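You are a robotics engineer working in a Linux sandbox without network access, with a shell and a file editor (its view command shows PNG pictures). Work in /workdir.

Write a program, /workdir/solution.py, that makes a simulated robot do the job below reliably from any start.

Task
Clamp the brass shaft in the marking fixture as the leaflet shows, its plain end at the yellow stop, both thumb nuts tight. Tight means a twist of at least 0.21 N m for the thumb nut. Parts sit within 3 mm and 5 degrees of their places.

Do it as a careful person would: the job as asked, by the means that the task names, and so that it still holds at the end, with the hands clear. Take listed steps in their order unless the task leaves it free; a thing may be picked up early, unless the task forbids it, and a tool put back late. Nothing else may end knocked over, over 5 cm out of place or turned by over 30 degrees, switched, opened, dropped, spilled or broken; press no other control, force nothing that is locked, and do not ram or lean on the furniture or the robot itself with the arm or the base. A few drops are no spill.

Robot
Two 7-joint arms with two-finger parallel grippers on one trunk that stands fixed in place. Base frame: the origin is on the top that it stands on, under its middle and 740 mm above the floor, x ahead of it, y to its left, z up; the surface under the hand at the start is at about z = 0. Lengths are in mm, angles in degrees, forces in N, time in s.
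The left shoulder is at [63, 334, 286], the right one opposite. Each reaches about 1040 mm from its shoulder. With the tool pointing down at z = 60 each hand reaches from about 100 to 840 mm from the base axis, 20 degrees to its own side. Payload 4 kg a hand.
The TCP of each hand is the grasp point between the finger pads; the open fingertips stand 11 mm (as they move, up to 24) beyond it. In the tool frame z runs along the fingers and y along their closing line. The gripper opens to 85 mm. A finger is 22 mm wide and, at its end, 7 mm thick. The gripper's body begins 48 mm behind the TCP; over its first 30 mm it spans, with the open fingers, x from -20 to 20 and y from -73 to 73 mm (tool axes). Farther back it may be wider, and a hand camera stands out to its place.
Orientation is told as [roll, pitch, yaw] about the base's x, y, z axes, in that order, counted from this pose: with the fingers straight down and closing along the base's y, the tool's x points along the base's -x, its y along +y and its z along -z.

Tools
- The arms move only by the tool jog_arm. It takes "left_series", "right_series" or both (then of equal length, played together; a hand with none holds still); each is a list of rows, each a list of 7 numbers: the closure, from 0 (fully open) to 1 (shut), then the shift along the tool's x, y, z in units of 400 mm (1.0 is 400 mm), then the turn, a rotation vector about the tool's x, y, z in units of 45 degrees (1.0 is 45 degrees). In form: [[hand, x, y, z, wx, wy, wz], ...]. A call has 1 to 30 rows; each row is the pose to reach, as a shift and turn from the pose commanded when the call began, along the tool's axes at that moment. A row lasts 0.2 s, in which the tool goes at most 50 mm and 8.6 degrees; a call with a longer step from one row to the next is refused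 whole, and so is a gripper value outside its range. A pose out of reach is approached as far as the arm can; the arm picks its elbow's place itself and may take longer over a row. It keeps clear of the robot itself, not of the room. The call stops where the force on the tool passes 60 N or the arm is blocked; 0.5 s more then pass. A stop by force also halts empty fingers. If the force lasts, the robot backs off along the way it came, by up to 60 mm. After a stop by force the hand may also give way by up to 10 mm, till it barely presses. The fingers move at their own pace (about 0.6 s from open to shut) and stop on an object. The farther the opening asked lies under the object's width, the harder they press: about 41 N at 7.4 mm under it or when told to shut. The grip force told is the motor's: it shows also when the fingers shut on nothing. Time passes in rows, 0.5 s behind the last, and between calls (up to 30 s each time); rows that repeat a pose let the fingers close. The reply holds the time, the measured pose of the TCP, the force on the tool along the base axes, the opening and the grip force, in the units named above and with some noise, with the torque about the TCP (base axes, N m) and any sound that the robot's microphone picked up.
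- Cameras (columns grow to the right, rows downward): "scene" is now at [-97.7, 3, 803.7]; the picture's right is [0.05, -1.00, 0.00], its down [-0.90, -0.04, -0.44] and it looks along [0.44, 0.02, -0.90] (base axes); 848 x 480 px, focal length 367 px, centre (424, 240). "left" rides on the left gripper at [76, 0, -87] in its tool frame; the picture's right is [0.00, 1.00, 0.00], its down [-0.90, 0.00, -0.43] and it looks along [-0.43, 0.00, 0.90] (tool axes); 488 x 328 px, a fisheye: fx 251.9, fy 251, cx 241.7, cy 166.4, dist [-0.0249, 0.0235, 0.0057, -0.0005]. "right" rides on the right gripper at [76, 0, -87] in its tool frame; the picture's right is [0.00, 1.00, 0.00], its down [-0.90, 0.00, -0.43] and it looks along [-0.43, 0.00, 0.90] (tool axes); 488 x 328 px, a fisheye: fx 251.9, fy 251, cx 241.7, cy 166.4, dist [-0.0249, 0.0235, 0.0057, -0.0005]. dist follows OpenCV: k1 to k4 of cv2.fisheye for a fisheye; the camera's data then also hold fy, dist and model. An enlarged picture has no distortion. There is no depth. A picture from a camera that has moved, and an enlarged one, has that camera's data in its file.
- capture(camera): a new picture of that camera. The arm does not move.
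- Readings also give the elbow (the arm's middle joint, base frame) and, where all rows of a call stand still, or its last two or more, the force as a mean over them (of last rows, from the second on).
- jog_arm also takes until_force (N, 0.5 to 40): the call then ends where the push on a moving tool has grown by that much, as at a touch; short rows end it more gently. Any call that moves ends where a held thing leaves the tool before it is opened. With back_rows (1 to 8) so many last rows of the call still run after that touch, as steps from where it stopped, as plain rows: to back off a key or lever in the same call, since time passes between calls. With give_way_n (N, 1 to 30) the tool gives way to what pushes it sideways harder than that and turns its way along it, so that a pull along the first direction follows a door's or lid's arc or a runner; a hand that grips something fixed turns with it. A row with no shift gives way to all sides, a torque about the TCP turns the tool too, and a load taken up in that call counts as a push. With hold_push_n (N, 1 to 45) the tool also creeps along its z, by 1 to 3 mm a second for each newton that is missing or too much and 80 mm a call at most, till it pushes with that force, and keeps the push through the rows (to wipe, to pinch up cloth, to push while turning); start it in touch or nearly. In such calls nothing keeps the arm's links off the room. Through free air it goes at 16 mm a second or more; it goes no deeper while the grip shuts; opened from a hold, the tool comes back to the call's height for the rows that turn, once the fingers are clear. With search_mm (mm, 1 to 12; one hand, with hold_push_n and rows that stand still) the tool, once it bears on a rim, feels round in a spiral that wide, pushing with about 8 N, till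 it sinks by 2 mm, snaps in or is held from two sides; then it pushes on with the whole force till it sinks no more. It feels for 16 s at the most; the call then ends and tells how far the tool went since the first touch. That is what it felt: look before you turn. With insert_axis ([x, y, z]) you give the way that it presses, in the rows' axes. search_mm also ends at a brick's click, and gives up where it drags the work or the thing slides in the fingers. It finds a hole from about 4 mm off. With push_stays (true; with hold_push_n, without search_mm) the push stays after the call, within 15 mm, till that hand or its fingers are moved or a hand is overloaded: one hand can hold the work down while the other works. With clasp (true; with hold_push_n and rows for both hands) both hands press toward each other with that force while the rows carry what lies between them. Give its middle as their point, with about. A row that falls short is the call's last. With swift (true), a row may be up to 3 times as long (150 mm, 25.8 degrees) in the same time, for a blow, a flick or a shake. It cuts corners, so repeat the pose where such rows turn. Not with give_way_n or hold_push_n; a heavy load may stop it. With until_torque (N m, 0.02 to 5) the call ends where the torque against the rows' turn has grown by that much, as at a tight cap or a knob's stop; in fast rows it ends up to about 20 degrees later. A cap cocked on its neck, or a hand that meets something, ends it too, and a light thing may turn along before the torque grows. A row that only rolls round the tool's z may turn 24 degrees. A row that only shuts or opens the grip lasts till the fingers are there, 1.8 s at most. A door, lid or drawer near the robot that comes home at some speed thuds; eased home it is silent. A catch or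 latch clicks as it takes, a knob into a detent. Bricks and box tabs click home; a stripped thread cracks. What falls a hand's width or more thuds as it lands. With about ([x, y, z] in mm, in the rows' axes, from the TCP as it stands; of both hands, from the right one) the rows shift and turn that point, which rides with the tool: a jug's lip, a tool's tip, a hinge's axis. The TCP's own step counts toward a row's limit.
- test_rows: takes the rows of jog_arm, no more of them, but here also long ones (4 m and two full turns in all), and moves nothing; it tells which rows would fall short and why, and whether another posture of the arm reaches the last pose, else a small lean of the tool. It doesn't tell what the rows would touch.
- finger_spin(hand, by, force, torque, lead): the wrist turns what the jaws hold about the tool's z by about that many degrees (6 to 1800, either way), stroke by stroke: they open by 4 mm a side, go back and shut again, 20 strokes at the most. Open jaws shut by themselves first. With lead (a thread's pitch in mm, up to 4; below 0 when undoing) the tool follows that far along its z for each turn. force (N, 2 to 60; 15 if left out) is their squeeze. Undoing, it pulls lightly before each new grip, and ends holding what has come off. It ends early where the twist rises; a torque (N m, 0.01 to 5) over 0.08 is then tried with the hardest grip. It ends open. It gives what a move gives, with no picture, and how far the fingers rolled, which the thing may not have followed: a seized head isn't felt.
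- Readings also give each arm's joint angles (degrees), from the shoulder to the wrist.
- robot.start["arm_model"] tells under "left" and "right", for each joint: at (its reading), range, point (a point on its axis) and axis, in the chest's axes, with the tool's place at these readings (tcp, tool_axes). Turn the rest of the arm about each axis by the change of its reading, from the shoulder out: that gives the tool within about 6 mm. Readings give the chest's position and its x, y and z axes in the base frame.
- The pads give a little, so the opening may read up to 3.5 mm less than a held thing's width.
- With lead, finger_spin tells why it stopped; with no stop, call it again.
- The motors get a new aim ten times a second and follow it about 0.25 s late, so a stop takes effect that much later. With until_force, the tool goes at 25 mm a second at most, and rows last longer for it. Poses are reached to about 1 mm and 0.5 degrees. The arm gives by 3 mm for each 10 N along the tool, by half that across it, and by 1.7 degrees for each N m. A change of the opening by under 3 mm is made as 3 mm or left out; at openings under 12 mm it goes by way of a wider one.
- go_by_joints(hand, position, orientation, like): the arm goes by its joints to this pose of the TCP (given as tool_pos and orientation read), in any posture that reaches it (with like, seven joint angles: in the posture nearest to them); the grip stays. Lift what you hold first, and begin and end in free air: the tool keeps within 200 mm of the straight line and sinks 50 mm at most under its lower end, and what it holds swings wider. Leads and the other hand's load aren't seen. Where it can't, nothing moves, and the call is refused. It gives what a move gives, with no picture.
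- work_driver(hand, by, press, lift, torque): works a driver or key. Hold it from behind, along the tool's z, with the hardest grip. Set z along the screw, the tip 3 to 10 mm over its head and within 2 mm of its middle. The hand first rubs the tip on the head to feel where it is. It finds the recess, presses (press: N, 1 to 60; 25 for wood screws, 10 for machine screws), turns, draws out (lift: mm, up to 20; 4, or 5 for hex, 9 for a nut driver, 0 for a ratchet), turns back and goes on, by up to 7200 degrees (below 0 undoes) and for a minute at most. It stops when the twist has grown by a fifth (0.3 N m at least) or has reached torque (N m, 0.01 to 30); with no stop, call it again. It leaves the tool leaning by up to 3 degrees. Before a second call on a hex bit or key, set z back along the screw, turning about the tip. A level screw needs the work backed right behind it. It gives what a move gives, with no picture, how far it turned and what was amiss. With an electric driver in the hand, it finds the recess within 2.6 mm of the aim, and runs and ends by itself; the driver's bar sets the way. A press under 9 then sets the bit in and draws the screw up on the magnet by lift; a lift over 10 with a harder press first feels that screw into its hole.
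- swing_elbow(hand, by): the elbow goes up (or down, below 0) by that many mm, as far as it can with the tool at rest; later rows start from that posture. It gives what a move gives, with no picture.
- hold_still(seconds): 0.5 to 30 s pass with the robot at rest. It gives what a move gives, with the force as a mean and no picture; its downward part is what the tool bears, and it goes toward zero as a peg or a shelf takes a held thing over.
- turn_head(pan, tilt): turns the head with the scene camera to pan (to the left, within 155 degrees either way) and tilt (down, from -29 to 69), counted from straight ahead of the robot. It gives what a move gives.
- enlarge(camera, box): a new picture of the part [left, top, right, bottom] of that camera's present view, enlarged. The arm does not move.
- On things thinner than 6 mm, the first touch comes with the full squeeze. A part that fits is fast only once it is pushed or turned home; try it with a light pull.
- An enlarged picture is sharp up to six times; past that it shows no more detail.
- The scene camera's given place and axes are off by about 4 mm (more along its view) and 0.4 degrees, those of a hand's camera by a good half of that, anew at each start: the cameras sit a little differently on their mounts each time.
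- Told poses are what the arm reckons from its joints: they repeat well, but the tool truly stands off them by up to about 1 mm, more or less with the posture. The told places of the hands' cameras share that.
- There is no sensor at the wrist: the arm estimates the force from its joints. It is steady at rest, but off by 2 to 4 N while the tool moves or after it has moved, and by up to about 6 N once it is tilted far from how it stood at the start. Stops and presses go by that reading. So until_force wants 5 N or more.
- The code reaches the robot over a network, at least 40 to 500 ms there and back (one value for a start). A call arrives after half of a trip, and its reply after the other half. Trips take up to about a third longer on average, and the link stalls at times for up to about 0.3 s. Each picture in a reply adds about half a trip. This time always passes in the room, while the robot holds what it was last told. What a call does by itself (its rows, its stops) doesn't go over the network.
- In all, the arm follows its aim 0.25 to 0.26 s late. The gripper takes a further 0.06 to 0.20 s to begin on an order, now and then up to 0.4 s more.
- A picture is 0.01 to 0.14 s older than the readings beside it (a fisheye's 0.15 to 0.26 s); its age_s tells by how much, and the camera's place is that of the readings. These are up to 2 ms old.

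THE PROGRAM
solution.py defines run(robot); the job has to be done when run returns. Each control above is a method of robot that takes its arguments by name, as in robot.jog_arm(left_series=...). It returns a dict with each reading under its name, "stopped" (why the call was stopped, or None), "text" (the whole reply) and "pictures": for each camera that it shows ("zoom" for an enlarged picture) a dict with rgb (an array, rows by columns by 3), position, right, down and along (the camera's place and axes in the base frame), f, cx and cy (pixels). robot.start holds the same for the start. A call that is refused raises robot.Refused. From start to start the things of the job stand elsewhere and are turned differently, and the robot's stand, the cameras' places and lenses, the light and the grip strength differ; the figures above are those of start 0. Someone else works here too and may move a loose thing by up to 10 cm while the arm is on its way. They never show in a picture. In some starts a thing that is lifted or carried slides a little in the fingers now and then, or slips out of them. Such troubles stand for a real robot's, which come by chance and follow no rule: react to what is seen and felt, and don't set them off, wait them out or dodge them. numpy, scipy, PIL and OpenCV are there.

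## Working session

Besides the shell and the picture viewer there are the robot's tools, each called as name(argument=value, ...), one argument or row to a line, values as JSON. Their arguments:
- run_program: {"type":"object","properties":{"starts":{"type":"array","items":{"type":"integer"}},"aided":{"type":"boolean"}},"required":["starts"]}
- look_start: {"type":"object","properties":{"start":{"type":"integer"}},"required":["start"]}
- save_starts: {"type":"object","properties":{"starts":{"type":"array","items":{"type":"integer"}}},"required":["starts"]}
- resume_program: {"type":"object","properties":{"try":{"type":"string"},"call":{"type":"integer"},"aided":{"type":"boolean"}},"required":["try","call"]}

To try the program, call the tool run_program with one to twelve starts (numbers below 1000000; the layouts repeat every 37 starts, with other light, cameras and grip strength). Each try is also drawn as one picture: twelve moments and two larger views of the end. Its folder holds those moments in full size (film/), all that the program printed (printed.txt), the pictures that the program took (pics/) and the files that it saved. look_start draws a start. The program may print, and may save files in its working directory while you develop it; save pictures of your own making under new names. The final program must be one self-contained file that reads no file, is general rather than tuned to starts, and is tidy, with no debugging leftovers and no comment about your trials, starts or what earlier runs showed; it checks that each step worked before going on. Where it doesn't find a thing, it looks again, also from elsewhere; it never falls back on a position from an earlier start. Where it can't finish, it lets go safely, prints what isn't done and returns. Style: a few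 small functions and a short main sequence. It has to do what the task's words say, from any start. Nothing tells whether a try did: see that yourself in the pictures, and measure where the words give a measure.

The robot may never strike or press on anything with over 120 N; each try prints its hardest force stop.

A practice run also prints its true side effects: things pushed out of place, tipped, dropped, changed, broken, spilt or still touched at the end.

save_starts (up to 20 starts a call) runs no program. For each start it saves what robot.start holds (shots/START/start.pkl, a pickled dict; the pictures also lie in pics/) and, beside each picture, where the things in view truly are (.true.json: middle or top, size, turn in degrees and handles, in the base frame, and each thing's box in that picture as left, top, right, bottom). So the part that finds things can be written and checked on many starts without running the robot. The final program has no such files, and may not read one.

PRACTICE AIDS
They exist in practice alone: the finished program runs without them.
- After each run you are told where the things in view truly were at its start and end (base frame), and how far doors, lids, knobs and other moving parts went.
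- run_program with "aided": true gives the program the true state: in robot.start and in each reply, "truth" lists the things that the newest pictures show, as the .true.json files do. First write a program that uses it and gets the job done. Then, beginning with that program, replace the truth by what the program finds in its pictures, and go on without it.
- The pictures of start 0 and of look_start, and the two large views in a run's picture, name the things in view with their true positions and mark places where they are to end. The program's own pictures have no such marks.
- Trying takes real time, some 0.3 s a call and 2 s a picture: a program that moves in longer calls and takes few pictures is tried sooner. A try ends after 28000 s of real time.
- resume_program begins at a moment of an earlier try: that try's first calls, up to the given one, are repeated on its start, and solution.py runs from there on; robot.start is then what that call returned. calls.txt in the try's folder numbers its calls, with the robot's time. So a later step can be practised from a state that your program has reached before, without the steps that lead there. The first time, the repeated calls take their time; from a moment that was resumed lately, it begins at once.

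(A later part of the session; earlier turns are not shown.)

```bash
cd /workdir && cat src/f_arm.py src/g_bench.py
```

```text
# ---------------------------------------------------------------- the arms

class Trouble(Exception):
    """A step did not go as planned."""


def stride(A, B):
    return max(dist(A[:3, 3], B[:3, 3]) / 44, turns(A, B) / 7.5)


def line(A, B, step=44.0):
    """Poses from A (left out) straight to B, each a row's length at most from the one before."""
    turn, count = turn_of(inv(A) @ B), int(max(stride(A, B), dist(A[:3, 3], B[:3, 3]) / step)) + 1
    return [pose((B[:3, 3] - A[:3, 3]) * t) @ A @ pose(turn=turn * t) for t in np.arange(1, count + 1) / count]


class Linkage:
    """The model of one arm. Angles and poses may come in stacks."""

    def __init__(self, model, chest):
        self.zero, self.range = np.array(model["at"]), np.array(model["range"])
        self.points, self.axes = np.array(model["point"]) + chest, unit(np.array(model["axis"]))
        self.tool = frame(model["tcp"] + chest, *np.array(model["tool_axes"])[1:])
        self.foot = self.points[0] * [1, 1, 0]

    def chain(self, q):
        """The tool's pose and the joints' points and axes at these angles."""
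        turns = Rotation.from_rotvec((self.axes * (q - self.zero)[..., None]).reshape(-1, 3), degrees=True)
        T, points, axes = np.tile(np.eye(4), (*q.shape[:-1], 1, 1)), [], []
        for turn, point, axis in zip(np.moveaxis(turns.as_matrix().reshape(*q.shape, 3, 3), -3, 0), self.points, self.axes):
            points.append(T[..., :3, :3] @ point + T[..., :3, 3])
            axes.append(T[..., :3, :3] @ axis)
            T[..., :3, :3] = T[..., :3, :3] @ turn
            T[..., :3, 3] = points[-1] - T[..., :3, :3] @ point
        return T @ self.tool, np.stack(points, axis=-2), np.stack(axes, axis=-2)

    def toward(self, q, goal, lift=0.0):
        """One least step of the joints to the goal, raising the elbow a little if asked; and the miss before it."""
        T, points, axes = self.chain(q)
        Jt = np.concatenate([np.cross(axes, T[..., None, :3, 3] - points) / 300, axes], axis=-1)
        J = Jt.swapaxes(-1, -2)
        turn = Rotation.from_matrix(goal[..., :3, :3] @ T[..., :3, :3].swapaxes(-1, -2)).as_rotvec()
        miss = np.concatenate([(goal - T)[..., :3, 3] / 300, turn], axis=-1)[..., None]
        up = lift * np.cross(axes, points[..., 3:4, :] - points)[..., 2:] / 300 * (np.arange(7) < 3)[:, None]
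        change = (up + Jt @ np.linalg.solve(J @ Jt + 1e-4 * np.eye(6), miss - J @ up))[..., 0]
        return q + np.degrees(change) / np.maximum(1, np.abs(change).max(axis=-1, keepdims=True) / 0.7), dist(miss[..., 0], 0) * 300

    def spare(self, q):
        """How far the angles are from the nearest limit, in shares of the least that a planned pose must have."""
        room = np.minimum(q - self.range[:, 0], self.range[:, 1] - q) / [10, 10, 10, 2, 10, 6, 15]
        return np.minimum(room.min(axis=-1), (q[..., 3] - 8) / 28)

    def posture(self, T):
        """The angles, elbow up, at which the tool has this pose, and their spare (0 if it is out of reach)."""
        x, y, _ = np.moveaxis(T[..., :3, 3] - WRIST * T[..., :3, 2] - self.foot, -1, 0)
        bearing, heading = np.degrees(np.arctan2(y, x)), np.degrees(np.arctan2(T[..., 0, 1], -T[..., 1, 1]))
        q = np.tile([0, 25, 0, 95, 0, 60, 0.0], (*T.shape[:-2], 1))
        q[..., 0], q[..., 6] = bearing * self.axes[0, 2], ((heading - bearing + 180) % 360 - 180) * self.axes[6, 2]
        for lift in [0] * 3 + [0.5] * 4 + [0] * 2:
            q, miss = self.toward(q, T, lift)
        return q, self.spare(q) * (miss < 1.5)

    def track(self, q, path):
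        """The postures in which the arm would follow the path, or None if it can't."""
        postures = []
        for goal in path:
            for _ in range(3):
                q, miss = self.toward(q, goal)
            if miss > 3 or self.spare(q * [0, 1, 0, 1, 1, 1, 1]) < 0.25:
                return None
            postures.append(q)
        return postures

    def polar(self, T, q):
        """A tool pose as the wrist's radius and bearing from the stand, the TCP's height, a lean (two angles) and a roll."""
        x, y, _ = apply(T, -WRIST * Z) - self.foot
        bearing = np.degrees(np.arctan2(y, x))
        T = pose(turn=-bearing * Z) @ T
        lean = unit(np.cross(-Z, T[:3, 2])) * angle(-Z, T[:3, 2])
        across = pose(turn=-lean) @ T[:, 0]
        roll = np.degrees(np.arctan2(across[1], across[0]))
        return np.array([np.hypot(x, y), bearing, T[2, 3], *lean[:2], roll + 360 * round((q[6] * self.axes[6, 2] - roll) / 360)])

    def from_polar(self, c):
        T = pose(self.foot, c[1] * Z) @ pose(c[0] * X, [c[3], c[4], 0]) @ pose(turn=c[5] * Z) @ pose(-WRIST * Z, 180 * X)
        return raised(T, c[2] - T[2, 3])

    def arc(self, a, b):
        """Poses from one polar pose (left out) round the stand to another."""
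        rough = [self.from_polar(c) for c in np.linspace(a, b, 7)]
        count = int(6.2 * max(map(stride, rough, rough[1:]))) + 1
        return [self.from_polar(c) for c in np.linspace(a, b, count + 1)[1:]]

    def limbs(self, q):
        """Balls that fill the upper arm, the forearm and the hand."""
        T, p, _ = self.chain(q)
        return beads([(p[1], p[3], 52), (p[3], p[5], 48), (p[5], apply(T, [0, 0, -110]), 44), (apply(T, [70, 0, -120]), T[:3, 3], 40)])


class Arm(Linkage):
    """One arm with its latest readings and its plain moves."""

    def __init__(self, robot, side):
        super().__init__(robot.start["arm_model"][side], np.array(robot.start["chest position"]))
        self.robot, self.side, self.opening, self.mount = robot, side, 85, np.eye(4)
        self.parking = self.from_polar([250, 66 * np.sign(self.foot[1]), 330, 0, 0, 0])
        self.parked = self.limbs(self.posture(self.parking)[0])
        self.parked = np.vstack([self.parked, self.parked - [0, 0, 110, 0]])       # the other arm needs room to rise, too
        self.note(robot.start)

    def note(self, reply):
        self.T, self.angles = pose(reply[self.side + "_tool_pos"]), list(reply[self.side + "_orientation"])
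        self.T[:3, :3] = Rotation.from_euler("xyz", self.angles, degrees=True).as_matrix() * [-1, 1, -1]
        self.q, self.width = np.array(reply[self.side + "_joint angles"]), reply[self.side + "_grip_width"]
        self.force = np.array(reply[self.side + "_ft_force"])
        return reply

    def in_the_way(self):
        """The arm's shapes with their poses, as they hide things from a camera."""
        p, opening = self.chain(self.q)[1], round(self.width)
        limbs = Shape(100).rod(p[1], p[3], 62).rod(p[3], p[5], 55)
        return [(STAND, pose(self.foot)), (limbs, np.eye(4)), (palm(opening), self.T), (fingers(opening), self.T)]

    def picture(self, point, radius):
        """An enlarged picture of what lies within the radius of the point."""
        lens, way = self.robot.start["pictures"][self.side], apply(inv(self.T @ CAMERA), point)
        middle = [lens["cx"], lens["cy"]] + lens["f"] * unit(way[:2]) * np.radians(angle(way, Z))
        side = int(np.clip(2 * lens["f"] * np.arctan2(radius, dist(way, 0)), 82, 300))
        low = np.clip(middle - side / 2, 0, np.array(np.shape(lens["rgb"])[1::-1]) - side).astype(int)
        return self.robot.enlarge(camera=self.side, box=[*low.tolist(), *(low + side).tolist()])["pictures"]["zoom"]

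    def jog(self, path, **options):
        """Follows the poses, one a row; gives why it was stopped, or None."""
        for part in (path[i:i + 30] for i in range(0, len(path), 30)):
            shifts = [inv(self.T) @ T for T in part]
            rows = [[1 - self.opening / 85, *(D[:3, 3] / 400).tolist(), *(turn_of(D) / 45).tolist()] for D in shifts]
            reply = self.note(self.robot.jog_arm(**{self.side + "_series": rows}, **options))
            if reply["stopped"]:
                return reply["stopped"]
        return None

    def go(self, path):
        stopped = self.jog(path)
        if stopped or stride(self.T, path[-1]) > 0.3:
            raise Trouble(f"the {self.side} arm did not arrive ({stopped})")

    def settle(self, goal):
        """Goes straight to the goal and takes out what error is left."""
        for _ in range(4):
            if dist(goal[:2, 3], self.T[:2, 3]) > 0.3 or stride(self.T, goal) > 0.07:
                self.go(line(self.T, goal))

    def touch(self, way, step):
        """Goes this way, in steps of this length, until it touches something; gives how far it fell short."""
        goal = pose(way) @ self.T
        self.jog(line(self.T, goal, step), until_force=6)
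        return (goal - self.T)[:3, 3] @ unit(way)

    def lower(self, height, step=2.0):
        return self.touch(Z * (height - self.T[2, 3]), step)

    def feel(self):
        """Feels round for the hole on whose rim the held thing bears, and pushes it in."""
        self.jog([self.T] * 2, hold_push_n=8, search_mm=4, insert_axis=(-self.T[2, :3]).tolist())

    def lift(self, by, step=15.0):
        self.go(line(self.T, raised(self.T, by), step))

    def set_opening(self, opening):
        if opening != self.opening:
            self.opening = opening
            self.jog([self.T])

    def rest(self):
        self.note(self.robot.hold_still(seconds=0.5))

    def raise_elbow(self):
        """Brings the elbow back over the line from shoulder to wrist, from which long moves make it stray."""
        best, spare = self.posture(self.T)
        if not spare or self.chain(best)[1][3, 2] - self.chain(self.q)[1][3, 2] > 8:
            self.note(self.robot.swing_elbow(hand=self.side, by=400))
        if spare and abs(best[1]) < 15 and abs(self.q[2] - best[2]) > 25:
            self.note(self.robot.go_by_joints(hand=self.side, position=self.T[:3, 3].tolist(), orientation=self.angles, like=best.tolist()))


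# ---------------------------------------------------------------- the bench as it is known

WAYS = np.vstack([Z] + [[np.cos(up) * np.cos(a), np.cos(up) * np.sin(a), np.sin(up)]
                        for up, gap in zip(np.radians(range(0, 90, 15)), (5, 15, 15, 15, 30, 30)) for a in np.radians(range(0, 360, gap))])
TABLE = Shape().box([-3000, -3000, -30], [3000, 3000, -PLATE_HEIGHT])
TOPS = 4.0          # a gap over a top is as good as one this many times as wide beside a thing


class Room:
    """Things as they bar the way from above: each reaches down to the table."""

    def __init__(self, things):
        normals = [shape.solids[0][:, :3] @ T[:3, :3].T for shape, T in things if shape in (PLATE, LEAFLET)]
        ways = np.vstack([WAYS] + normals)
        self.ways = np.float32(ways[ways[:, 2] > -0.001].T)
        self.ways[:, 0] *= TOPS
        self.far = np.vstack([(np.float32(apply(T, shape.pieces)) @ self.ways).max(axis=1) for shape, T in things])

    def gaps(self, pieces, pads=0.0, shifts=np.zeros((1, 3))):
        """The least gap between the things and these convex pieces, thickened by pads, for each of the shifts."""
        near = (np.float32(pieces) @ self.ways).min(axis=1) - np.float32(np.outer(pads, dist(self.ways.T, 0)))
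        apart = (near[:, None] - self.far).reshape(-1, near.shape[1])
        moved = np.float32(shifts) @ self.ways
        apart = apart[(apart + moved.min(axis=0)).max(axis=1) < 20]
        return (apart + moved[:, None]).max(axis=2, initial=-1e3).min(axis=1, initial=20)


class Part:
    """A part as it was last seen, and in which picture; seat is its place in the fixture once it is there."""

    def __init__(self, kind, T, score, view=None):
        self.kind, self.T, self.score, self.view, self.seat = kind, T, score, view, None

    @property
    def middle(self):
        return apply(self.T, self.kind.shape.middle)

    @property
    def thing(self):
        return self.kind.shape, self.T

    def behind(self, other):
        """Whether the other part, of a like colour, would have hidden this one in its picture."""
        if self.kind.colour != other.kind.colour and {self.kind.colour, other.kind.colour} != {"grey", "black"}:
            return False
        return other.kind.shape.hides(apply(inv(other.T), [self.middle]), apply(inv(other.T), self.view.T[:3, 3]), -1.0)[0]

    def under(self, other, T=None):
        """Whether the other part is in the way of lifting this one, or of lowering it to the pose T."""
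        return Room([other.thing]).gaps(apply(self.T if T is None else T, self.kind.shape.pieces), -3.0)[0] < 0


class Bench:
    """Where the plate, the leaflet and the parts are."""

    def __init__(self, view):
        self.plate, self.mat = find_plate(view), find_mat(view)
        self.leaflet = find_leaflet(view, self.plate, self.mat)
        self.parts = []

    def things(self, but=()):
        return [(TRUNK, np.eye(4)), (LEAFLET, self.leaflet), (PLATE, self.plate), (TRAYS, self.plate)] + [
            part.thing for part in self.parts if part not in but]

    def loose(self):
        return [part for part in self.parts if part.seat is None]

    def ground(self, places):
        """The height of the plate, a tray or the mat at these places."""
        at = apply(inv(self.plate), places)[..., None, :2]
        inside = ((at > FLOORS[:, 0, :2]) & (at < FLOORS[:, 1, :2])).all(axis=-1)
        return self.plate[2, 3] + np.where(inside, FLOORS[:, 1, 2], -PLATE_HEIGHT).max(axis=-1)

    def rested(self, view, kind, T):
        """The pose level in a seat or on the ground, if the picture, which tells little of depth, bears that out as well."""
        R = kind.levelled(T, 300)
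        corners, sight = apply(R, kind.shape.pieces), R[:3, 3] - view.T[:3, 3]
        gaps = [(R - seat)[2, 3] for seat in self.plate @ kind.seats if kind.misfit(R, seat) < 2.5]
        gap = gaps[0] if gaps else (corners[..., 2] - self.ground(corners)).min()
        R = fit([view], kind.shape, pose(-sight * gap / sight[2]) @ R, [2, 2, 0.3, 0.05, 0.05, 3], (2, 1, 0.5))
        return R if abs(gap) < 7 and agreement(view, kind.shape, R) > agreement(view, kind.shape, T) - 0.07 else kind.levelled(T, 100)

    def lacking(self, least=SURE):
        """The kinds of which not all parts have been seen that clearly."""
        return [kind for kind in KINDS if sum(p.kind is kind and p.score >= least for p in self.parts) < len(kind.seats)]

    def follow_plate(self, view, doubt=6):
        """Takes the plate's pose from a close picture, since the arm's own error changes with its posture."""
        view.things = view.robot + [part.thing for part in self.parts]
        plate = fit([view], PLATE, slid(view, PLATE, self.plate, doubt), [2, 2, 1, 0.1, 0.1, 1], (2, 2, 1, 1, 0.5, 0.5))
        if agreement(view, PLATE, plate) < 0.42:
            return False
        self.plate = frame(plate[:3, 3], plate[:3, 1], Z)
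        for part in self.parts:
            if part.seat is not None:
                part.T = self.plate @ part.seat
        return True

    def fixed(self):
        return self.things(but=self.parts)[:3] + [part.thing for part in self.parts if part.seat is not None]

    def filled(self, seat):
        return any(part.seat is seat for part in self.parts)

    def review(self, view, part):
        """Takes the part's pose and score from this picture, if it shows the part well enough."""
        kind, shape = part.kind, part.kind.shape
        share = view.share(shape, part.T)
        if share > 0.6 and view.grain(part.middle) < max(0.7, part.view.grain(part.middle)):
            fits = [fit([view], shape, part.T @ flip, [5, 5, 5, 4, 4, 10], (5, 4, 3, 2, 1, 1, 0.5)) for flip in kind.flips]
            T = max(fits, key=lambda T: belief(view, kind, T))
            if dist(view.T[:2, 3], part.view.T[:2, 3]) < 30 and dist(apply(T, shape.middle), part.middle) < 6:
                T = fit([view, part.view], shape, T, [3, 3, 3, 3, 3, 5], (2, 1, 0.5, 0.5))
            score = belief(view, kind, T)
            if score > LIKELY or share > 0.85:
                part.T, part.score, part.view = self.rested(view, kind, T), score, view

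    def spot(self, view, kinds):
        """Checks the known parts against the picture, searches it for parts of these kinds and keeps the likeliest."""
        view.things = view.robot + self.fixed()
        for colour, z, low, high in (("black", 4, (0, 94), (66, 121)), ("grey", 18, (25, 38), (50, 62))):
            pixels = np.argwhere(view.colours[colour])          # the plate's flanges and printed rings look like parts
            at = np.abs(apply(inv(self.plate), view.on_level(pixels[:, ::-1], z)))[:, :2]
            view.colours[colour][tuple(pixels[((at >= low) & (at < high)).all(axis=1)].T)] = 0.5

        def wanted(places):
            return on_mat(self.mat, places, 10) & (dist(places, view.T[:3, 3]) < 1.4 * view.f)
        for part in self.loose():
            self.review(view, part)
        found = [Part(kind, self.rested(view, kind, T), score - 0.02, view) for kind in kinds if not all(map(self.filled, kind.seats))
                 for score, T in search(view, kind, self.ground, wanted) if score > LIKELY]
        parts, self.parts = self.parts + found, []
        for part in sorted(parts, key=lambda p: (p.seat is None, -p.score)):
            spare = sum(p.kind is part.kind for p in self.parts) >= len(part.kind.seats)
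            double = any(part.behind(other) or other.behind(part) for other in self.loose())
            if part.seat is not None or part.score > LIKELY and not spare and not double:
                self.parts.append(part)
        for part in self.loose():
            for seat in part.kind.seats:
                if part.view.grain(part.middle) < 0.5 and not self.filled(seat) and part.kind.misfit(part.T, self.plate @ seat) < 0.8:
                    part.seat, part.T = seat, self.plate @ seat
```

```bash
cd /workdir && cat src/h_plan.py src/i_look.py
```

```text
# ---------------------------------------------------------------- planning a move

Grip = collections.namedtuple("Grip", "width T shifts costs")       # hand poses of one attitude, in the part's frame
Move = collections.namedtuple("Move", "cost arm part width start grasp goal seat")
TOO_HARD = 11.0     # a cost


@functools.cache
def grips(kind):
    """All ways to take a part of this kind; they cost less the more the pads cover and the nearer to its middle."""
    found = []
    for axis, width, low, high in kind.faces:
        patch = np.array(list(itertools.product(*(steps(a, b, dist(low, high) / 16) for a, b in zip(low, high)))))
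        centre, fine = patch.mean(axis=0), dist(low, high) / 10
        for side, a in itertools.product((1, -1) if kind.alike else (1,), np.arange(0, 360, 7.5)):
            T = frame(centre, side * axis, apply(pose(turn=axis * a), X if axis is Z else -Z))
            x, _, z = apply(inv(T), patch).T
            across = np.arange(0, x.max() + 8, 1 if kind is VEE and axis is X else 3)
            dx, dz = (g.reshape(-1, 1) for g in np.meshgrid(np.r_[across, -across[1:]], np.arange(z.min() + 2, z.max() + 9, min(fine, 3))))
            inset = np.minimum(11 - np.abs(x - dx), np.minimum(dz - z, z - dz + 37.5))
            cover = np.clip(inset / 5, 0, 1)
            good = inset.max(axis=1) > 2.5
            off = dist(cover[good] @ patch / cover[good].sum(axis=1, keepdims=True), centre)
            shifts = dx[good] * T[:3, 0] + (dz[good] - fingertip(width)) * T[:3, 2]
            found.append(Grip(width, T, shifts, off / 20 + np.abs(dx[good, 0]) / 30 - 0.8 * np.log(cover[good].sum(axis=1) / min(len(patch), 120))))
    return found


def square(kind):
    """The grips that have the hand's axis on the part's own, so that a roll of the wrist spins it."""
    grip = next(grip for grip in grips(kind) if grip.T[2, 2] < -0.999)
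    centred = dist(grip.shifts[:, :2], 0) < 0.1
    return [grip._replace(shifts=grip.shifts[centred], costs=grip.costs[centred])]


class Planner:
    """Chooses the arm, the grip and the place for the next move. After a failure, whim varies its choice."""

    def __init__(self, bench, arms):
        self.bench, self.arms, self.whim = bench, arms, np.zeros((3, 3))

    def room(self, but=()):
        return Room([(TABLE, self.bench.plate)] + [(STAND, pose(arm.foot)) for arm in self.arms] + self.bench.things(but))

    def ease(self, arm, tools, margin=1.0):
        """For each tool pose, a cost that grows as it leans or nears the arm's limits, and the arm's angles there."""
        lean, cant = np.degrees(np.arccos(np.clip(-tools[..., 2, 2], -1, 1))), np.degrees(np.arcsin(np.clip(np.abs(tools[..., 2, 1]), 0, 1)))
        cost, q, fair = np.full(lean.shape, np.inf), np.zeros((*lean.shape, 7)), (lean < 63) & (cant < 31)
        if fair.any():
            q[fair], spare = arm.posture(tools[fair])
            whim = 1 + np.sin(np.sum(tools[fair][:, :3, :3] * self.whim, axis=(1, 2)))
            cost[fair] = np.where(spare > margin, 0.8 / np.clip(spare, 0.5, 4) + (q[fair][:, 6] / 220) ** 2 + whim * self.whim.any(), np.inf)
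        return cost + (lean / 42) ** 2 + (cant / 12) ** 2, q

    def limbs_clear(self, arm, q, room):
        balls = arm.limbs(q)
        other = next(other for other in self.arms if other is not arm)
        return gap_between(balls, other.parked) > 15 and room.gaps(balls[7:15, None, :3], balls[7:15, 3] + 10)[0] > 0

    def route(self, arm, goal, held):
        """A clear path to the goal: straight up, round the stand and straight down."""
        room, (pieces, pads) = self.room([held.part] if held else ()), hand(arm.opening, arm.opening)
        if held:
            load = apply(inv(held.grasp), held.part.kind.shape.pieces)
            pieces, pads = np.vstack([pieces, load]), np.r_[pads, np.zeros(len(load))]
        a, b = arm.polar(arm.T, arm.q), arm.polar(goal, arm.posture(goal)[0])

        def margin(*tools):
            return min(10, *(dist(T[:2, 3], end[:2, 3]) / 6 - 1 for T in tools for end in (arm.T, goal)))
        for radius, height in itertools.product((0, 340, 270), (0, 120, 160, 210, 270, 330)):
            ends = [np.r_[c[:2], max(c[2], height), c[3:]] for c in (a, b)]
            stops = [a, ends[0], *(np.array([radius, c[1], c[2], 0, 0, c[5]]) for c in ends if radius), ends[1], b]
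            legs = [arm.arc(*two) for two in itertools.pairwise(stops)]
            path, across = sum(legs, []), slice(len(legs[0]) - 1, 1 - len(legs[-1]) or None)
            if all(room.gaps(np.hstack([apply(A, pieces), apply(B, pieces)]) - 6 * Z, pads + margin(A, B))[0] > 0
                   for A, B in itertools.pairwise(path[across])):
                postures = arm.track(arm.q, path)
                if postures and all(self.limbs_clear(arm, q, room) for q in postures[across]):
                    return path
        raise Trouble(f"the {arm.side} arm found no clear path")

    def viewpoints(self, arms, point, away):
        """Arms with clear poses, easy ones first and each unlike those before, whose cameras face the point from this far."""
        room, (pieces, pads) = self.room(), hand(85, 85)
        tools = np.array([pose(point, Z * a) @ pose(turn=Y * (180 + lean)) @ pose(-apply(CAMERA, Z * away))
                          for a in range(0, 360, 15) for lean in range(-45, 46, 15)])
        costs, q = map(np.array, zip(*(self.ease(arm, tools) for arm in arms)))
        while np.isfinite(costs).any():
            i, k = np.unravel_index(costs.argmin(), costs.shape)
            costs[i, k] = np.inf
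            if room.gaps(apply(tools[k], pieces), pads + 15)[0] > 0 and self.limbs_clear(arms[i], q[i, k], room):
                yield arms[i], tools[k]
                costs += 4 * np.exp(-(turns(tools, tools[k]) / 70) ** 2)

    def opening(self, move, T):
        """How far the fingers may open round the part at this pose."""
        room = self.room([move.part])
        for opening in (move.width + 16, move.width + 10, move.width + 6):
            pieces, pads = hand(move.width, opening)
            gaps = room.gaps(apply(T @ move.grasp, pieces), pads)[0]
            if gaps > 3:
                break
        return opening

    def holds(self, arm, room, grip, poses, ease, q, limit, margin):
        """For each of the grip's shifts, the least cost of holding the part at one of the poses, and that pose's number."""
        table = np.full((len(poses), len(grip.shifts)), np.inf)
        for i in np.argsort(ease)[:24]:
            if ease[i] < limit and self.limbs_clear(arm, q[i], room):
                pieces, pads = hand(grip.width, grip.width + 6)
                gaps = room.gaps(apply(poses[i] @ grip.T, pieces), pads, grip.shifts @ poses[i, :3, :3].T)
                table[i] = ease[i] + np.where(gaps > 2.6 * margin - 2, 2 / np.maximum(gaps, 0.6), np.inf)
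        return table.min(axis=0), table.argmin(axis=0)

    def best(self, part, goals, extra, choice, arms, room, starts):
        """The cheapest move of the part from one of the starts (none if it is in the hand) to one of the goals, or None."""
        options, attitudes, margin = [], np.array([grip.T for grip in choice])[:, None], 1.0 if len(starts) else 0.5
        for arm in arms:
            take, at_start = self.ease(arm, starts @ attitudes)
            take += np.minimum(turns(starts @ attitudes, arm.T) / 60, 0.4)
            usable = np.flatnonzero(np.isfinite(take.min(axis=1)) if len(starts) else [True])
            put, at_goal = self.ease(arm, goals @ attitudes[usable], margin)
            put += np.minimum(turns(goals @ attitudes[usable], arm.T) / 30, 1.5) * (not len(starts))
            for i, ease, q in zip(usable, put + extra, at_goal):
                ends = [(goals, ease, q), (starts, take[i], at_start[i])][:1 + bool(len(starts))]
                options.append((choice[i].costs.min() + sum(end[1].min() for end in ends), arm, choice[i], ends))
        move, limit = None, TOO_HARD + np.min(extra)
        for bound, arm, grip, ends in sorted(options, key=lambda option: option[0]):
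            if bound < limit:
                costs, which = zip(*(self.holds(arm, room, grip, *end, end[1].min() + limit - bound, margin) for end in ends))
                total = grip.costs + sum(costs)
                if total.min() < limit:
                    k, limit = total.argmin(), total.min()
                    move = Move(limit, arm, part, grip.width, ends[-1][0][which[-1][k]], pose(grip.shifts[k]) @ grip.T, goals[which[0][k]], None)
        return move

    def to_seat(self, part, seat, but=(), held=None):
        """The best move of the part to the seat; held is the move by which it came into the hand, if it is there."""
        kind, goal = part.kind, self.bench.plate @ pose(part.kind.offset) @ seat
        if any(part.under(other, T) for other in self.bench.parts if other is not part and other not in but
               for T in [goal] + [part.T] * (held is None) if other.seat is None or T is not goal):
            return None
        move = self.best(part, kind.twins(goal), 0, *self.ways(part, held, square if kind is NUT else grips, but))
        return move and move._replace(seat=seat)

    def aside(self, part, held=None):
        """The best move of the part to a free spot on the mat, as nearly upright as can be."""
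        kind = part.kind
        if held is None and any(part.under(other) for other in self.bench.parts if other is not part):
            return None
        rests = [(T, 0.06 * abs(angle(rest[:3, 2], Z) - angle(kind.seats[0][:3, 2], Z))) for rest in kind.rests
                 if round(rest[2, 2], 3) in (-1, 0, 1) for T in kind.twins(rest)[::12]]
        options = [(pose(spot + Z * self.bench.ground(spot), Z * a) @ T, cost + far) for spot, far in self.spots(part) for T, cost in rests for a in range(0, 360, 30)]
        return self.best(part, *map(np.array, zip(*options)), *self.ways(part, held, grips)) if options else None

    def ways(self, part, held, choose, but=()):
        room = self.room([part, *but])
        if held is None:
            return choose(part.kind), self.arms, room, part.kind.twins(part.T)
        return [Grip(held.width, held.grasp, np.zeros((1, 3)), np.zeros(1))], [held.arm], room, np.zeros((0, 4, 4))

    def spots(self, part):
        """A few free places on the mat, with their costs, from which an arm can well take the part to the plate."""
        grid = np.array(list(itertools.product(range(100, 560, 20), range(-600, 600, 20), [0])))
        middle, room = self.bench.plate[:3, 3], Room(self.bench.things([part]))
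        handy = np.any([(np.abs(dist(grid, arm.foot) - 465) < 175) & (abs(dist(middle, arm.foot) - 490) < 190) for arm in self.arms], axis=0)
        grid = grid[handy & on_mat(self.bench.mat, grid, 60)]
        wide, narrow = (room.gaps(np.zeros((1, 1, 3)), part.kind.shape.size + margin, grid) > 0 for margin in (70, 30))
        costs = np.where(wide, 0, np.where(narrow, 0.7, np.inf)) + (dist(grid, middle) + dist(grid, part.T[:3, 3])) / 1000
        found = []
        while len(found) < 4 and np.isfinite(costs).any():
            found.append((grid[costs.argmin()], costs.min()))
            costs[dist(grid, found[-1][0]) < 130] = np.inf
        return found

    def next_move(self, kind, seat):
        """The move that fills the seat, or else one that makes room or brings a part into a better position for it."""
        loose = self.bench.loose()
        parts, target = [part for part in loose if part.kind is kind], (self.bench.plate @ seat)[:3, 3]
        moves = [self.to_seat(part, seat) for part in parts]
        for part in parts * (not any(moves)):
            def away(other):
                return min(dist(other.T[:3, 3], place) for place in (target, part.T[:3, 3])) - other.kind.shape.size
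            near = sorted((other for other in self.bench.parts if other is not part and other in loose and away(other) < 90), key=away)
            blocker = next((other for i, other in enumerate(near) if self.to_seat(part, seat, near[:i + 1])), None)
            moves.append(blocker and self.aside(blocker) or self.aside(part) or next(filter(None, map(self.aside, near)), None))
        if not any(moves):
            raise Trouble(f"no way was found to bring the {kind.name} to its place")
        return min(filter(None, moves), key=lambda move: move.cost)


# ---------------------------------------------------------------- moving about and looking

AREA = np.array([[-110, -740], [620, 700]])       # the part of the table that is searched


class Scout:
    """Parks the arms, finds the bench, and moves one arm at a time over it. held is the move whose part is in a hand."""

    def __init__(self, robot):
        self.robot, self.arms, self.held = robot, (Arm(robot, "left"), Arm(robot, "right")), None
        for arm in self.arms:
            arm.lift(max(0, arm.parking[2, 3] - arm.T[2, 3]), 44)
            arm.raise_elbow()
        for arm in sorted(self.arms, key=lambda arm: -abs(arm.T[1, 3])):
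            arm.go(arm.arc(arm.polar(arm.T, arm.q), arm.polar(arm.parking, np.zeros(7))))
            arm.raise_elbow()
            self.gauge(arm)
        robot.turn_head(pan=0, tilt=69)
        self.bench = Bench(self.overview())
        self.planner = Planner(self.bench, self.arms)

    def travel(self, arm, goal):
        for other in self.arms:
            if other is not arm:
                self.park(other)
        if dist(arm.T[:2, 3], goal[:2, 3]) < 6 and turns(arm.T, goal) < 8:
            arm.go(line(arm.T, goal))
        else:
            arm.go(self.planner.route(arm, goal, self.held))
            arm.raise_elbow()

    def park(self, arm):
        if stride(arm.T, arm.parking) > 0.5:
            arm.go(self.planner.route(arm, arm.parking, None))
            arm.raise_elbow()
            arm.set_opening(85)

    def in_the_way(self):
        return [(TRUNK, np.eye(4))] + [thing for arm in self.arms for thing in arm.in_the_way()]

    def look(self, arm, point, radius):
        arm.rest()
        return View(arm.picture(point, radius), self.in_the_way(), arm.mount)

    def overview(self):
        """The whole area from the head's camera, joined from six enlarged pictures."""
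        view = View(self.robot.capture(camera="scene")["pictures"]["scene"], [])
        whole = np.array(view.rgb.shape[1::-1])
        corners = np.clip(view.project(list(itertools.product(*AREA.T, [0]))), 0, whole)
        low, high = corners.min(axis=0), corners.max(axis=0)
        size = whole * ((high - low + [16, 8]) / (whole * [3, 2])).max()
        tiles = itertools.product(*map(np.linspace, low, high - size, (3, 2)))
        boxes = [np.r_[corner, corner + size].round().astype(int).tolist() for corner in tiles]
        return from_above([self.robot.enlarge(camera="scene", box=box)["pictures"]["zoom"] for box in boxes], self.in_the_way(), *AREA)

    def gauge(self, arm):
        """Finds how the hand's camera sits on its mount, from where it shows the finger pads."""
        for opening in (70, 60, 50):
            arm.set_opening(opening)
            view, shape = View(arm.picture(arm.T[:3, 3], opening / 2 + 25), []), pad_shape(arm.width)
            T = best_fit(view, shape, arm.T, [range(-6, 7, 2)] * 2 + [[0]] * 4, [3, 3, 3, 0.1, 0.1, 0.1], (2, 1.5, 1, 0.5), arm.T)
            if agreement(view, shape, T) > 0.5:
                arm.mount = inv(view.T) @ arm.T @ inv(T) @ view.T
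                return arm.set_opening(85)
        raise Trouble(f"the {arm.side} hand's camera could not be gauged")

    def measure_plate(self):
        for arm, tool in itertools.islice(self.planner.viewpoints(self.arms, self.bench.plate[:3, 3], 240), 3):
            self.travel(arm, tool)
            if self.bench.follow_plate(self.look(arm, self.bench.plate[:3, 3], 130), 14):
                return
        raise Trouble("the plate could not be made out")

    def survey(self):
        """Looks from the head, then from the parked hands, then from closer by, until every part is found."""
        for arm in self.arms:
            self.park(arm)
        view = self.overview()
        view.T = self.bench.plate @ inv(fit([view], BOTH, self.bench.plate, [10, 10, 8, 0.4, 0.4, 1], (10, 8, 6, 4, 3, 2, 1, 1))) @ view.T
        self.bench.leaflet = find_leaflet(view, self.bench.plate, self.bench.mat)
        self.bench.spot(view, self.bench.lacking())
        for arm in self.arms:
            self.bench.spot(self.look(arm, apply(arm.T @ CAMERA, [0, -70, 400]), 220), KINDS)
        places = [np.array([x, y, 0]) for y in (-500, -250, 0, 250, 500) for x in (170, 400)]
        for _ in range(2 * len(places)):
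            doubtful = [p.middle for p in self.bench.loose() if p.view.grain(p.middle) > 0.5
                        and (p.score < SURE or any(p.kind.misfit(p.T, self.bench.plate @ seat) < 3 for seat in p.kind.seats))]
            if not doubtful and not (self.bench.lacking() and places):
                break
            point, away, radius = (doubtful[0], 230, 80) if doubtful else (places.pop(), 380, 200)
            for arm, tool in itertools.islice(self.planner.viewpoints(self.arms, point, away), 1):
                self.travel(arm, tool)
                self.bench.spot(self.look(arm, point, radius), self.bench.lacking())
```

```bash
cd /workdir && cat src/j_work.py src/z_main.py dev/debug.py dev/lg dev/rp.py dev/sub.py /tmp/r1.py; cat dev/py
```

```text
# ---------------------------------------------------------------- taking and putting

HIGH, LOW = 110, 45         # heights over a grip from which the part is looked at
PITCH, TORQUE = 1.25, 0.3


class Fitter(Scout):
    """Takes the parts and puts them in their places."""

    def approach(self, kind, seat):
        """Plans and looks by turns, from ever closer, until the hand is just over the part; gives the move."""
        for i in range(12):
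            if not any(part.kind is kind and part.score > (LIKELY if i else SURE) for part in self.bench.loose()):
                self.survey()
            if self.bench.filled(seat):
                return None
            move = self.planner.next_move(kind, seat)
            arm, part, tool = move.arm, move.part, move.start @ move.grasp
            over = dist(arm.T[:2, 3], tool[:2, 3]) < 25 and dist(part.view.T[:3, 3], apply(arm.T, CAMERA[:3, 3])) < 10
            arm.set_opening(self.planner.opening(move, move.start))
            if over and stride(arm.T, raised(tool, LOW)) < 0.3 + turns(arm.T, tool) / 7.5 < 1.6:
                return move
            self.travel(arm, raised(tool, LOW if over else HIGH))
            self.bench.spot(self.look(arm, part.middle, part.kind.shape.size + 20 if over else 120), [part.kind] if over else KINDS)
        raise Trouble(f"the {kind.name} could not be made out")

    def take(self, move):
        arm, tool, name = move.arm, move.start @ move.grasp, move.part.kind.name
        arm.settle(raised(tool, LOW))
        arm.lower(tool[2, 3] + 6, 5)
        if arm.T[2, 3] < tool[2, 3] + 8:
            arm.lower(tool[2, 3] - 3 * (move.part.kind is WASHER))      # a washer is so thin that the tips must feel for the ground
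        if arm.T[2, 3] > tool[2, 3] + 3:
            raise Trouble(f"the fingers met something on their way to the {name}")
        arm.set_opening(move.width - 8)
        if not self.grips(move):
            arm.set_opening(self.planner.opening(move, move.start))
            raise Trouble(f"the fingers did not close squarely on the {name}")
        self.held = move._replace(grasp=inv(move.start) @ arm.T)
        arm.lift(LOW)
        self.check_hold()

    @staticmethod
    def grips(move):
        return -4.5 < move.arm.width - move.width < 2

    def check_hold(self):
        """Measures how the part sits in the fingers, and the plate if it is below; then plans the rest of the move again."""
        move = self.held
        arm, part, kind = move.arm, move.part, move.part.kind
        part.T = arm.T @ inv(move.grasp)
        view = self.look(arm, part.middle - 12 * Z, kind.shape.size + 35)
        view.things = view.robot + self.bench.fixed()
        kept, turned = (best_fit(view, kind.shape, part.T, [(0, -3, 3), [0], sinks, [0], tips, [0]], [2, 0.7, 3, 0.4, slack, 0.6], (2.5, 2, 1, 0.5), arm.T)
                        for sinks, tips, slack in (((0, -3, 3), [0], 0.15), ((0, 5), (0, -9, 9), 5)))
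        part.T = turned if agreement(view, kind.shape, turned) > agreement(view, kind.shape, kept) + 0.08 else kept
        if agreement(view, kind.shape, part.T) < 0.35 or not self.grips(move):
            raise Trouble(f"the {kind.name} is not in the fingers as it was taken")
        if dist(part.middle[:2], self.bench.plate[:2, 3]) < 100:
            self.bench.follow_plate(view)
        self.held = move = move._replace(grasp=inv(part.T) @ arm.T)
        if move.seat is not None:
            self.held = self.planner.to_seat(part, move.seat, held=move) or self.planner.aside(part, move)
        if not self.held:
            self.held = move
            raise Trouble(f"the {kind.name} has shifted too far in the fingers")

    def put(self):
        """Brings the held part over its seat, looking as it nears, and lets it in; one that has no seat is set down."""
        for _ in range(7):
            move = self.held
            if move.seat is None:
                return self.set_down()
            arm, over = move.arm, raised(move.goal @ move.grasp, move.part.kind.entry + 4)
            if stride(arm.T, over) > 0.09 and (dist(arm.T[:3, 3], over[:3, 3]) > 3 or turns(arm.T, over) > 3):
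                self.travel(arm, raised(over, 30 * (dist(arm.T[:2, 3], over[:2, 3]) > 10)))
            else:
                arm.settle(over)
                if self.insert(move):
                    return self.release(move)
                arm.go(line(arm.T, over, 10))
            self.check_hold()
        raise Trouble(f"the {move.part.kind.name} did not go down to its place")

    def insert(self, move):
        """Lowers the part into its seat; gives whether it got there."""
        arm, kind, height = move.arm, move.part.kind, (move.goal @ move.grasp)[2, 3]
        if kind is NUT:
            arm.lower(height + kind.entry - 3)
            return self.tighten(move)
        if kind is SHAFT and arm.lower(height + 7) < 2:
            way = self.bench.plate[:3, :3] @ kind.offset
            if arm.touch(-2.2 * way, 1) < 1:
                return False
            arm.go([pose(0.8 * unit(way)) @ arm.T])
        if arm.lower(height - 2) > 6 and kind is not SHAFT:
            arm.feel()
        return arm.T[2, 3] - height < 4

    def tighten(self, move):
        arm = move.arm
        for _ in range(8):
            reply = arm.note(self.robot.finger_spin(hand=arm.side, by=1800, lead=PITCH, torque=TORQUE))
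            if reply["stopped"]:
                break
        arm.opening = round(arm.width)
        return True

    def set_down(self):
        move = self.held
        tool = move.goal @ move.grasp
        self.travel(move.arm, raised(tool, 30))
        self.check_hold()
        move = self.held
        tool = move.goal @ move.grasp
        self.travel(move.arm, raised(tool, 15))
        move.arm.lower(tool[2, 3] - 3)
        self.release(move)

    def release(self, move):
        """Lets go and looks at the part."""
        arm, part = move.arm, move.part
        arm.set_opening(self.planner.opening(move, move.goal))
        self.held, part.T = None, move.goal if move.seat is None else self.bench.plate @ move.seat
        arm.lift(70)
        view = self.look(arm, part.middle, part.kind.shape.size + 35)
        part.view, part.score = view, 0
        if move.seat is not None:
            self.bench.follow_plate(view)
        self.bench.spot(view, [part.kind])

    def recover(self):
        """After a failed step: sets down what is held, forgets where it was and lifts the hands clear."""
        move, self.held = self.held, None
        for arm in self.arms:
            arm.rest()
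            arm.jog(line(arm.T, raised(arm.T, max(0, 150 - arm.T[2, 3])), 15))
        if move:
            if move.arm.width > move.arm.opening + 2:
                self.held = self.planner.aside(move.part, move)
                if self.held:
                    with contextlib.suppress(Trouble):
                        self.travel(move.arm, raised(self.held.goal @ self.held.grasp, LOW))
                self.held = None
                move.arm.lower(10, 4)
                move.arm.set_opening(min(85, move.width + 16))
                move.arm.jog(line(move.arm.T, raised(move.arm.T, HIGH), 15))
            self.bench.parts = [part for part in self.bench.parts if part is not move.part]


# ---------------------------------------------------------------- the job

def fill(fitter, kind, seat, refused):
    """Fills one seat, with a somewhat different plan after each failure."""
    for attempt in range(7):
        try:
            move = fitter.approach(kind, seat)
            if move:
                fitter.take(move)
                fitter.put()
        except (Trouble, refused) as trouble:
            print(f"Trying again: {trouble}.")
            fitter.recover()
            fitter.bench.parts = [part for part in fitter.bench.parts if part.kind is not kind or part.seat is not None or attempt % 2 == 0]
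            fitter.planner.whim = np.random.default_rng(attempt).normal(0, 2, (3, 3))
        if fitter.bench.filled(seat):
            fitter.planner.whim = np.zeros((3, 3))
            return
    raise Trouble(f"the {kind.name} could not be put in its place")


def run(robot):
    fitter = Fitter(robot)
    fitter.measure_plate()
    fitter.survey()
    for kind in KINDS:
        for seat in kind.seats:
            fill(fitter, kind, seat, robot.Refused)
    for arm in fitter.arms:
        fitter.park(arm)
# ---- development wrapper (not part of the final program)
import pickle, time, traceback, builtins, os
np.set_printoptions(suppress=True, linewidth=200, precision=1)
LOG=open('log.txt','a'); STATE={'n':0,'t0':time.time(),'clock':0,'calls':0}; VIEWS=[]
def say(*a):
    LOG.write(f"[{STATE['clock']:.0f}s c{STATE['calls']}] "+' '.join(str(x) for x in a)+'\n'); LOG.flush()
def p6(T): return '('+' '.join(f'{v:.1f}' for v in T[:3,3])+' | '+' '.join(f'{v:.1f}' for v in turn_of(T))+')'
def pp(p): return f"{p.kind.name.split()[-1]}({' '.join(f'{v:.1f}' for v in p.middle)} T{angle(p.T[:3,2],Z):.0f} s{p.score:.2f})"
def draw(view,items,name):
    im=np.ascontiguousarray((view.rgb[:,:,::-1]*255).astype(np.uint8)); keep=view.things
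    for sh,T in items:
        view.things=view.robot+[t for t in keep if t[0] is not sh]
        _,u,_,w=view.expect(sh,T)
        for p,ww in list(zip(u,w))[::2]: cv2.circle(im,tuple(np.round(p*8).astype(int)),6,(255,0,255) if ww==w.max() else (255,255,0),-1,cv2.LINE_AA,3)
    view.things=keep; STATE['n']+=1; name=f"v{STATE['n']:03d}_{name}"; cv2.putText(im,name,(3,14),0,.5,(0,255,255),1); cv2.imwrite(name+'.jpg',im,[1,90]); return name
def wrap(cls,name,before=None,after=None):
    f=getattr(cls,name)
    def g(self,*a,**k):
        b=before(self,*a,**k) if before else None
        r=f(self,*a,**k)
        if after: after(self,r,b,*a,**k)
        return r
    setattr(cls,name,g)
def dump_view(v): return dict(rgb=(v.rgb*255+.5).astype(np.uint8),f=v.f,centre=v.centre,told=v.told,T=v.T)
def dump_bench(B): return dict(plate=B.plate,mat=B.mat,leaflet=B.leaflet,parts=[(KINDS.index(p.kind),p.T,p.score,p.seat) for p in B.parts])
def record(name,view,**k):
    J=STATE['job']; pickle.dump(dict(view=dump_view(view),arms=[(a.q,a.T,a.width) for a in J.arms],truth=STATE.get('truth'),**k),open(name+'.pkl','wb'))
def after_spot(B,r,b,view,kinds):
    n=draw(view,[p.thing for p in B.parts],'spot'); record(n,view,before=b,after=dump_bench(B),kinds=[KINDS.index(k) for k in kinds])
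    say(n,' '.join(pp(p) for p in B.parts if p.view is view),'lack',[k.name for k in B.lacking()])
wrap(Bench,'spot',lambda B,*a:dump_bench(B),after_spot)
def after_look(J,v,b,*a): STATE['view']=v
wrap(Scout,'look',None,after_look)
wrap(Scout,'overview',lambda J:STATE.update(job=J))
wrap(Scout,'gauge',None,lambda J,r,b,arm:say('cal',arm.side,'mount',p6(arm.mount)))
wrap(Scout,'measure_plate',None,lambda J,r,b:say('plate',p6(J.bench.plate)))
def tr(p):
    T=[t for t in STATE.get('truth') or [] if p.kind.name.split()[-1] in t['name']]
    t=min(T,key=lambda t:dist(t['centre'],p.middle)) if T else None
    return f"TRUE{np.array(t['centre'])-p.middle}T{t['tilt']}" if t else ''
def pm(m): return f"{pp(m.part)} {'seat' if m.seat is not None else 'ASIDE'} {m.arm.side} w{m.width} c{m.cost:.1f} L{angle((m.start@m.grasp)[:3,2],-Z):.0f}/{angle((m.goal@m.grasp)[:3,2],-Z):.0f}"
wrap(Planner,'next_move',None,lambda P,m,b,*a:say('plan',pm(m),tr(m.part)))
_ch=Fitter.check_hold
def check_hold(J,*a):
    m=J.held; P0=J.bench.plate; before=dump_bench(J.bench)
    try: return _ch(J,*a)
    finally:
        v=STATE['view']; n=draw(v,[m.part.thing,(PLATE,J.bench.plate)],'hold'); record(n,v,before=before,grasp=m.grasp,kind=KINDS.index(m.part.kind),side=m.arm.side,T=m.part.T,width=m.width)
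        mid=pose(apply(inv(m.grasp),m.part.kind.shape.middle)); v.things=v.robot+J.bench.fixed()
        say(n,'slip',p6(inv(mid)@inv(m.arm.T)@m.part.T@m.grasp@mid),f'a{agreement(v,m.part.kind.shape,m.part.T):.2f} w{m.arm.width}','plate',p6(inv(P0)@J.bench.plate),pm(J.held) if J.held else None,tr(m.part))
Fitter.check_hold=check_hold
wrap(Arm,'touch',lambda A,*a:(0,A.T[:3,3],A.force),lambda A,r,b,s,*a,**k:say('touch',f'left {r:.1f}','moved',A.T[:3,3]-b[1],'dF',A.force-b[2]) if r>1 or a[0]<3 else 0)
wrap(Arm,'feel',lambda A:A.T[:3,3],lambda A,r,b:say('FEEL moved',A.T[:3,3]-b))
wrap(Arm,'settle',lambda A,g:STATE['calls'],lambda A,r,b,g:say('settle',STATE['calls']-b,(A.T-g)[:3,3],f'{turns(A.T,g):.1f}'))
wrap(Fitter,'take',None,lambda J,r,b,m:say('took w',m.arm.width))
wrap(Fitter,'release',None,lambda J,r,b,m:say('confirm',pp(m.part),'SEATED' if m.part.seat is not None else 'loose',p6(inv(m.goal)@m.part.T) if m.part.seat is None else '',tr(m.part)))
class Spy:
    def __init__(s,robot):
        s.robot=robot; s.start=robot.start; s.Refused=robot.Refused; STATE['truth']=robot.start.get('truth')
        pickle.dump({k:v for k,v in robot.start.items() if k!='pictures'},open('start.pkl','wb'))
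    def __getattr__(s,name):
        def call(**k):
            STATE['calls']+=1; r=getattr(s.robot,name)(**k); STATE['clock']=r.get('clock',STATE['clock'])
            if r.get('truth'): STATE['truth']=r['truth']
            extra=[l for l in r['text'].splitlines() if not re.match(r'(clock|left_|right_|chest|head pan)',l)]
            extra=[l for l in extra if not re.search('joints allow|stops so far|^stopped',l)]
            if name in('finger_spin','go_by_joints') or 'search_mm' in k or r.get('stopped') and 'as much as was asked' not in r['stopped'] or 'sound' in r['text']: say(name,'stopped:',r.get('stopped'),'|',' '.join(extra)[:400])
            return r
        return call
import re
_run=run
def print(*a): say('PRINT',*a); builtins.print(*a)
class Far:
    T=pose([0,0,2000])
    def grain(s,p): return 1.0
_fill=fill
def fill(J,kind,seat,*a):
    if J.bench.filled(seat): return
    start={k:v for k,v in J.robot.start.items()}
    pickle.dump(dict(start=start,bench=dump_bench(J.bench),arms=[(a.mount,a.opening) for a in J.arms]),open(f"state_c{STATE['calls']}.pkl",'wb'))
    say('FILL',kind.name); _fill(J,kind,seat,*a)
def resumed(J,robot):
    S=pickle.load(open(RESUME,'rb')); now=robot.start; robot.start=S['start']; J.robot=robot; J.held=None; J.arms=Arm(robot,'left'),Arm(robot,'right'); STATE['job']=J
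    for a,(m,o) in zip(J.arms,S['arms']): a.mount,a.opening=m,o; a.note(now)
    B=J.bench=Bench.__new__(Bench); b=S['bench']; B.plate,B.mat,B.leaflet,B.parts=b['plate'],b['mat'],b['leaflet'],[]
    for k,T,sc,seat in b['parts']:
        p=Part(KINDS[k],T,sc,Far()); p.seat=None if seat is None else next(s for s in KINDS[k].seats if np.allclose(s,seat)); B.parts.append(p)
    J.planner=Planner(B,J.arms); STATE['calls']=int(RESUME.split('_c')[-1][:-4]); pickle.dump({k:v for k,v in robot.start.items() if k!='pictures'},open('start.pkl','wb'))
    J.measure_plate=lambda:0; J.survey=lambda:delattr(J,'survey')
RESUME=globals().get('RESUME')
if RESUME: Fitter.__init__=resumed
def run(robot):
    try: _run(Spy(robot))
    except Exception: say(traceback.format_exc()); builtins.print('CRASH',traceback.format_exc()[-300:])
    say('end real',round(time.time()-STATE['t0']))
#!/bin/bash
# lg run pattern-from count : a short view of a run's log
grep -v '^ ' /workdir/runs/$1/log.txt | sed -E 's/plate \(0.0 0.0 0.0 \| 0.0 0.0 0.0\) //; s/ lack \[\]//; s/^\[([0-9]+)s c([0-9]+)\]/c\2/; s/-0\.0/0/g; s/ 0\.0/ 0/g; s/  +/ /g' | grep -v ' settle ' | grep -A${3:-20} -m1 -E "$2" | cut -c1-${4:-200}
"""replay helpers for recorded views"""
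from lib import *
from montage import montage
def p6(T): return '('+' '.join(f'{v:.1f}' for v in T[:3,3])+' | '+' '.join(f'{v:.1f}' for v in turn_of(T))+')'
def pp(p): return f"{p.kind.name.split()[-1]}({' '.join(f'{v:.1f}' for v in p.middle)} T{angle(p.T[:3,2],Z):.0f} s{p.score:.2f})"
def rundir(r): return glob.glob(f'/workdir/runs/*{r}')[0] if isinstance(r,str) else glob.glob(f'/workdir/runs/{r:03d}_*')[0]
def rec(r,n):
    d=rundir(r); D=pickle.load(open(glob.glob(f'{d}/v{n:03d}_*.pkl')[0],'rb'))
    class R: start=pickle.load(open(d+'/start.pkl','rb'))
    arms=Arm(R,'left'),Arm(R,'right')
    for a,(q,T,w) in zip(arms,D['arms']): a.q,a.T,a.width,a.opening=q,T,w,round(w)
    V=D['view']; t=V['told']
    v=View(dict(rgb=V['rgb'],f=V['f'],cx=V['centre'][0]+.5,cy=V['centre'][1]+.5,position=t[:3,3],down=t[:3,1],along=t[:3,2]),[(TRUNK,np.eye(4))]+[t for a in arms for t in a.in_the_way()]); v.T=V['T']
    return D,arms,v
class Far:
    T=pose([0,0,2000])
    def grain(s,p): return 1.0
def bench_of(b):
    B=Bench.__new__(Bench); B.plate,B.mat,B.leaflet=b['plate'],b['mat'],b['leaflet']; B.parts=[]
    for k,T,sc,seat in b['parts']:
        p=Part(KINDS[k],T,sc,Far()); p.seat=None if seat is None else next(s for s in KINDS[k].seats if np.allclose(s,seat)); B.parts.append(p)
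    return B
import glob
def path(f):
    if f.startswith('/'): return f
    return '/workdir/'+f if '/' in f else glob.glob(f'/workdir/src/{f}_*.py')[0]
def sub(f,a,b):
    f=path(f); s=open(f).read(); assert s.count(a)==1,(f,a,s.count(a)); open(f,'w').write(s.replace(a,b))
def between(f,a,b,new):
    """replace from the start of a up to (not including) b"""
    f=path(f); s=open(f).read(); assert s.count(a)==1,(f,a,s.count(a)); i=s.index(a); j=s.index(b,i+len(a)) if b else len(s); open(f,'w').write(s[:i]+new+s[j:])
import sys; sys.path.insert(0,'/workdir/dev')
from rp import *
def why(P,arm,goal):
    room,(pieces,pads)=P.room(),hand(85,85)
    a,b=arm.polar(arm.T,arm.q),arm.polar(goal,arm.posture(goal)[0]); print(a.round(),b.round(),arm.posture(goal))
    def margin(*tools): return min(10, *(dist(T[:2, 3], end[:2, 3]) / 6 - 1 for T in tools for end in (arm.T, goal)))
    for radius,height in itertools.product((0,340,270),(0,330)):
        ends=[np.r_[c[:2],max(c[2],height),c[3:]] for c in (a,b)]
        stops=[a,ends[0],*(np.array([radius,c[1],c[2],0,0,c[5]]) for c in ends if radius),ends[1],b]
        legs=[arm.arc(*two) for two in itertools.pairwise(stops)]
        path,across=sum(legs,[]),slice(len(legs[0])-1,1-len(legs[-1]) or None)
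        g=[room.gaps(np.hstack([apply(A, pieces), apply(B, pieces)]) - 6 * Z, pads + margin(A, B))[0] for A, B in itertools.pairwise(path[across])]
        post=arm.track(arm.q,path)
        print(radius,height,'gap',round(min(g),1),np.argmin(g),len(g),path[across][np.argmin(g)][:3,3].round(),'track',bool(post),post and [i for i,q in enumerate(post[across]) if not P.limbs_clear(arm,q,room)])
def state(r,c):
    S=pickle.load(open(rundir(r)+f'/state_c{c}.pkl','rb'))
    class R: start=S['start']
    arms=Arm(R,'left'),Arm(R,'right'); B=bench_of(S['bench'])
    for a in arms: a.T=a.parking; a.q=a.posture(a.T)[0]
    return B,arms,Planner(B,arms)
if __name__=='__main__':
    print(sorted(glob.glob(rundir('018_start15')+'/state*')))
    B,arms,P=state('018_start15',int(sys.argv[1])); m=P.next_move(VEE,VEE.seats[1]); print(m.arm.side,m.cost,pp(m.part)); why(P,m.arm,raised(m.start@m.grasp,110))
    B,arms,P=state('018_start15',228); print([pp(p) for p in B.parts])
    try: P.next_move(POST,POST.seats[1])
    except Trouble as e: print(e)
#!/bin/bash
# runs a script (or stdin) with dev on the path
export OMP_NUM_THREADS=1 OPENBLAS_NUM_THREADS=1
PYTHONPATH=$PYTHONPATH:/workdir/dev exec python3 "$@"
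```

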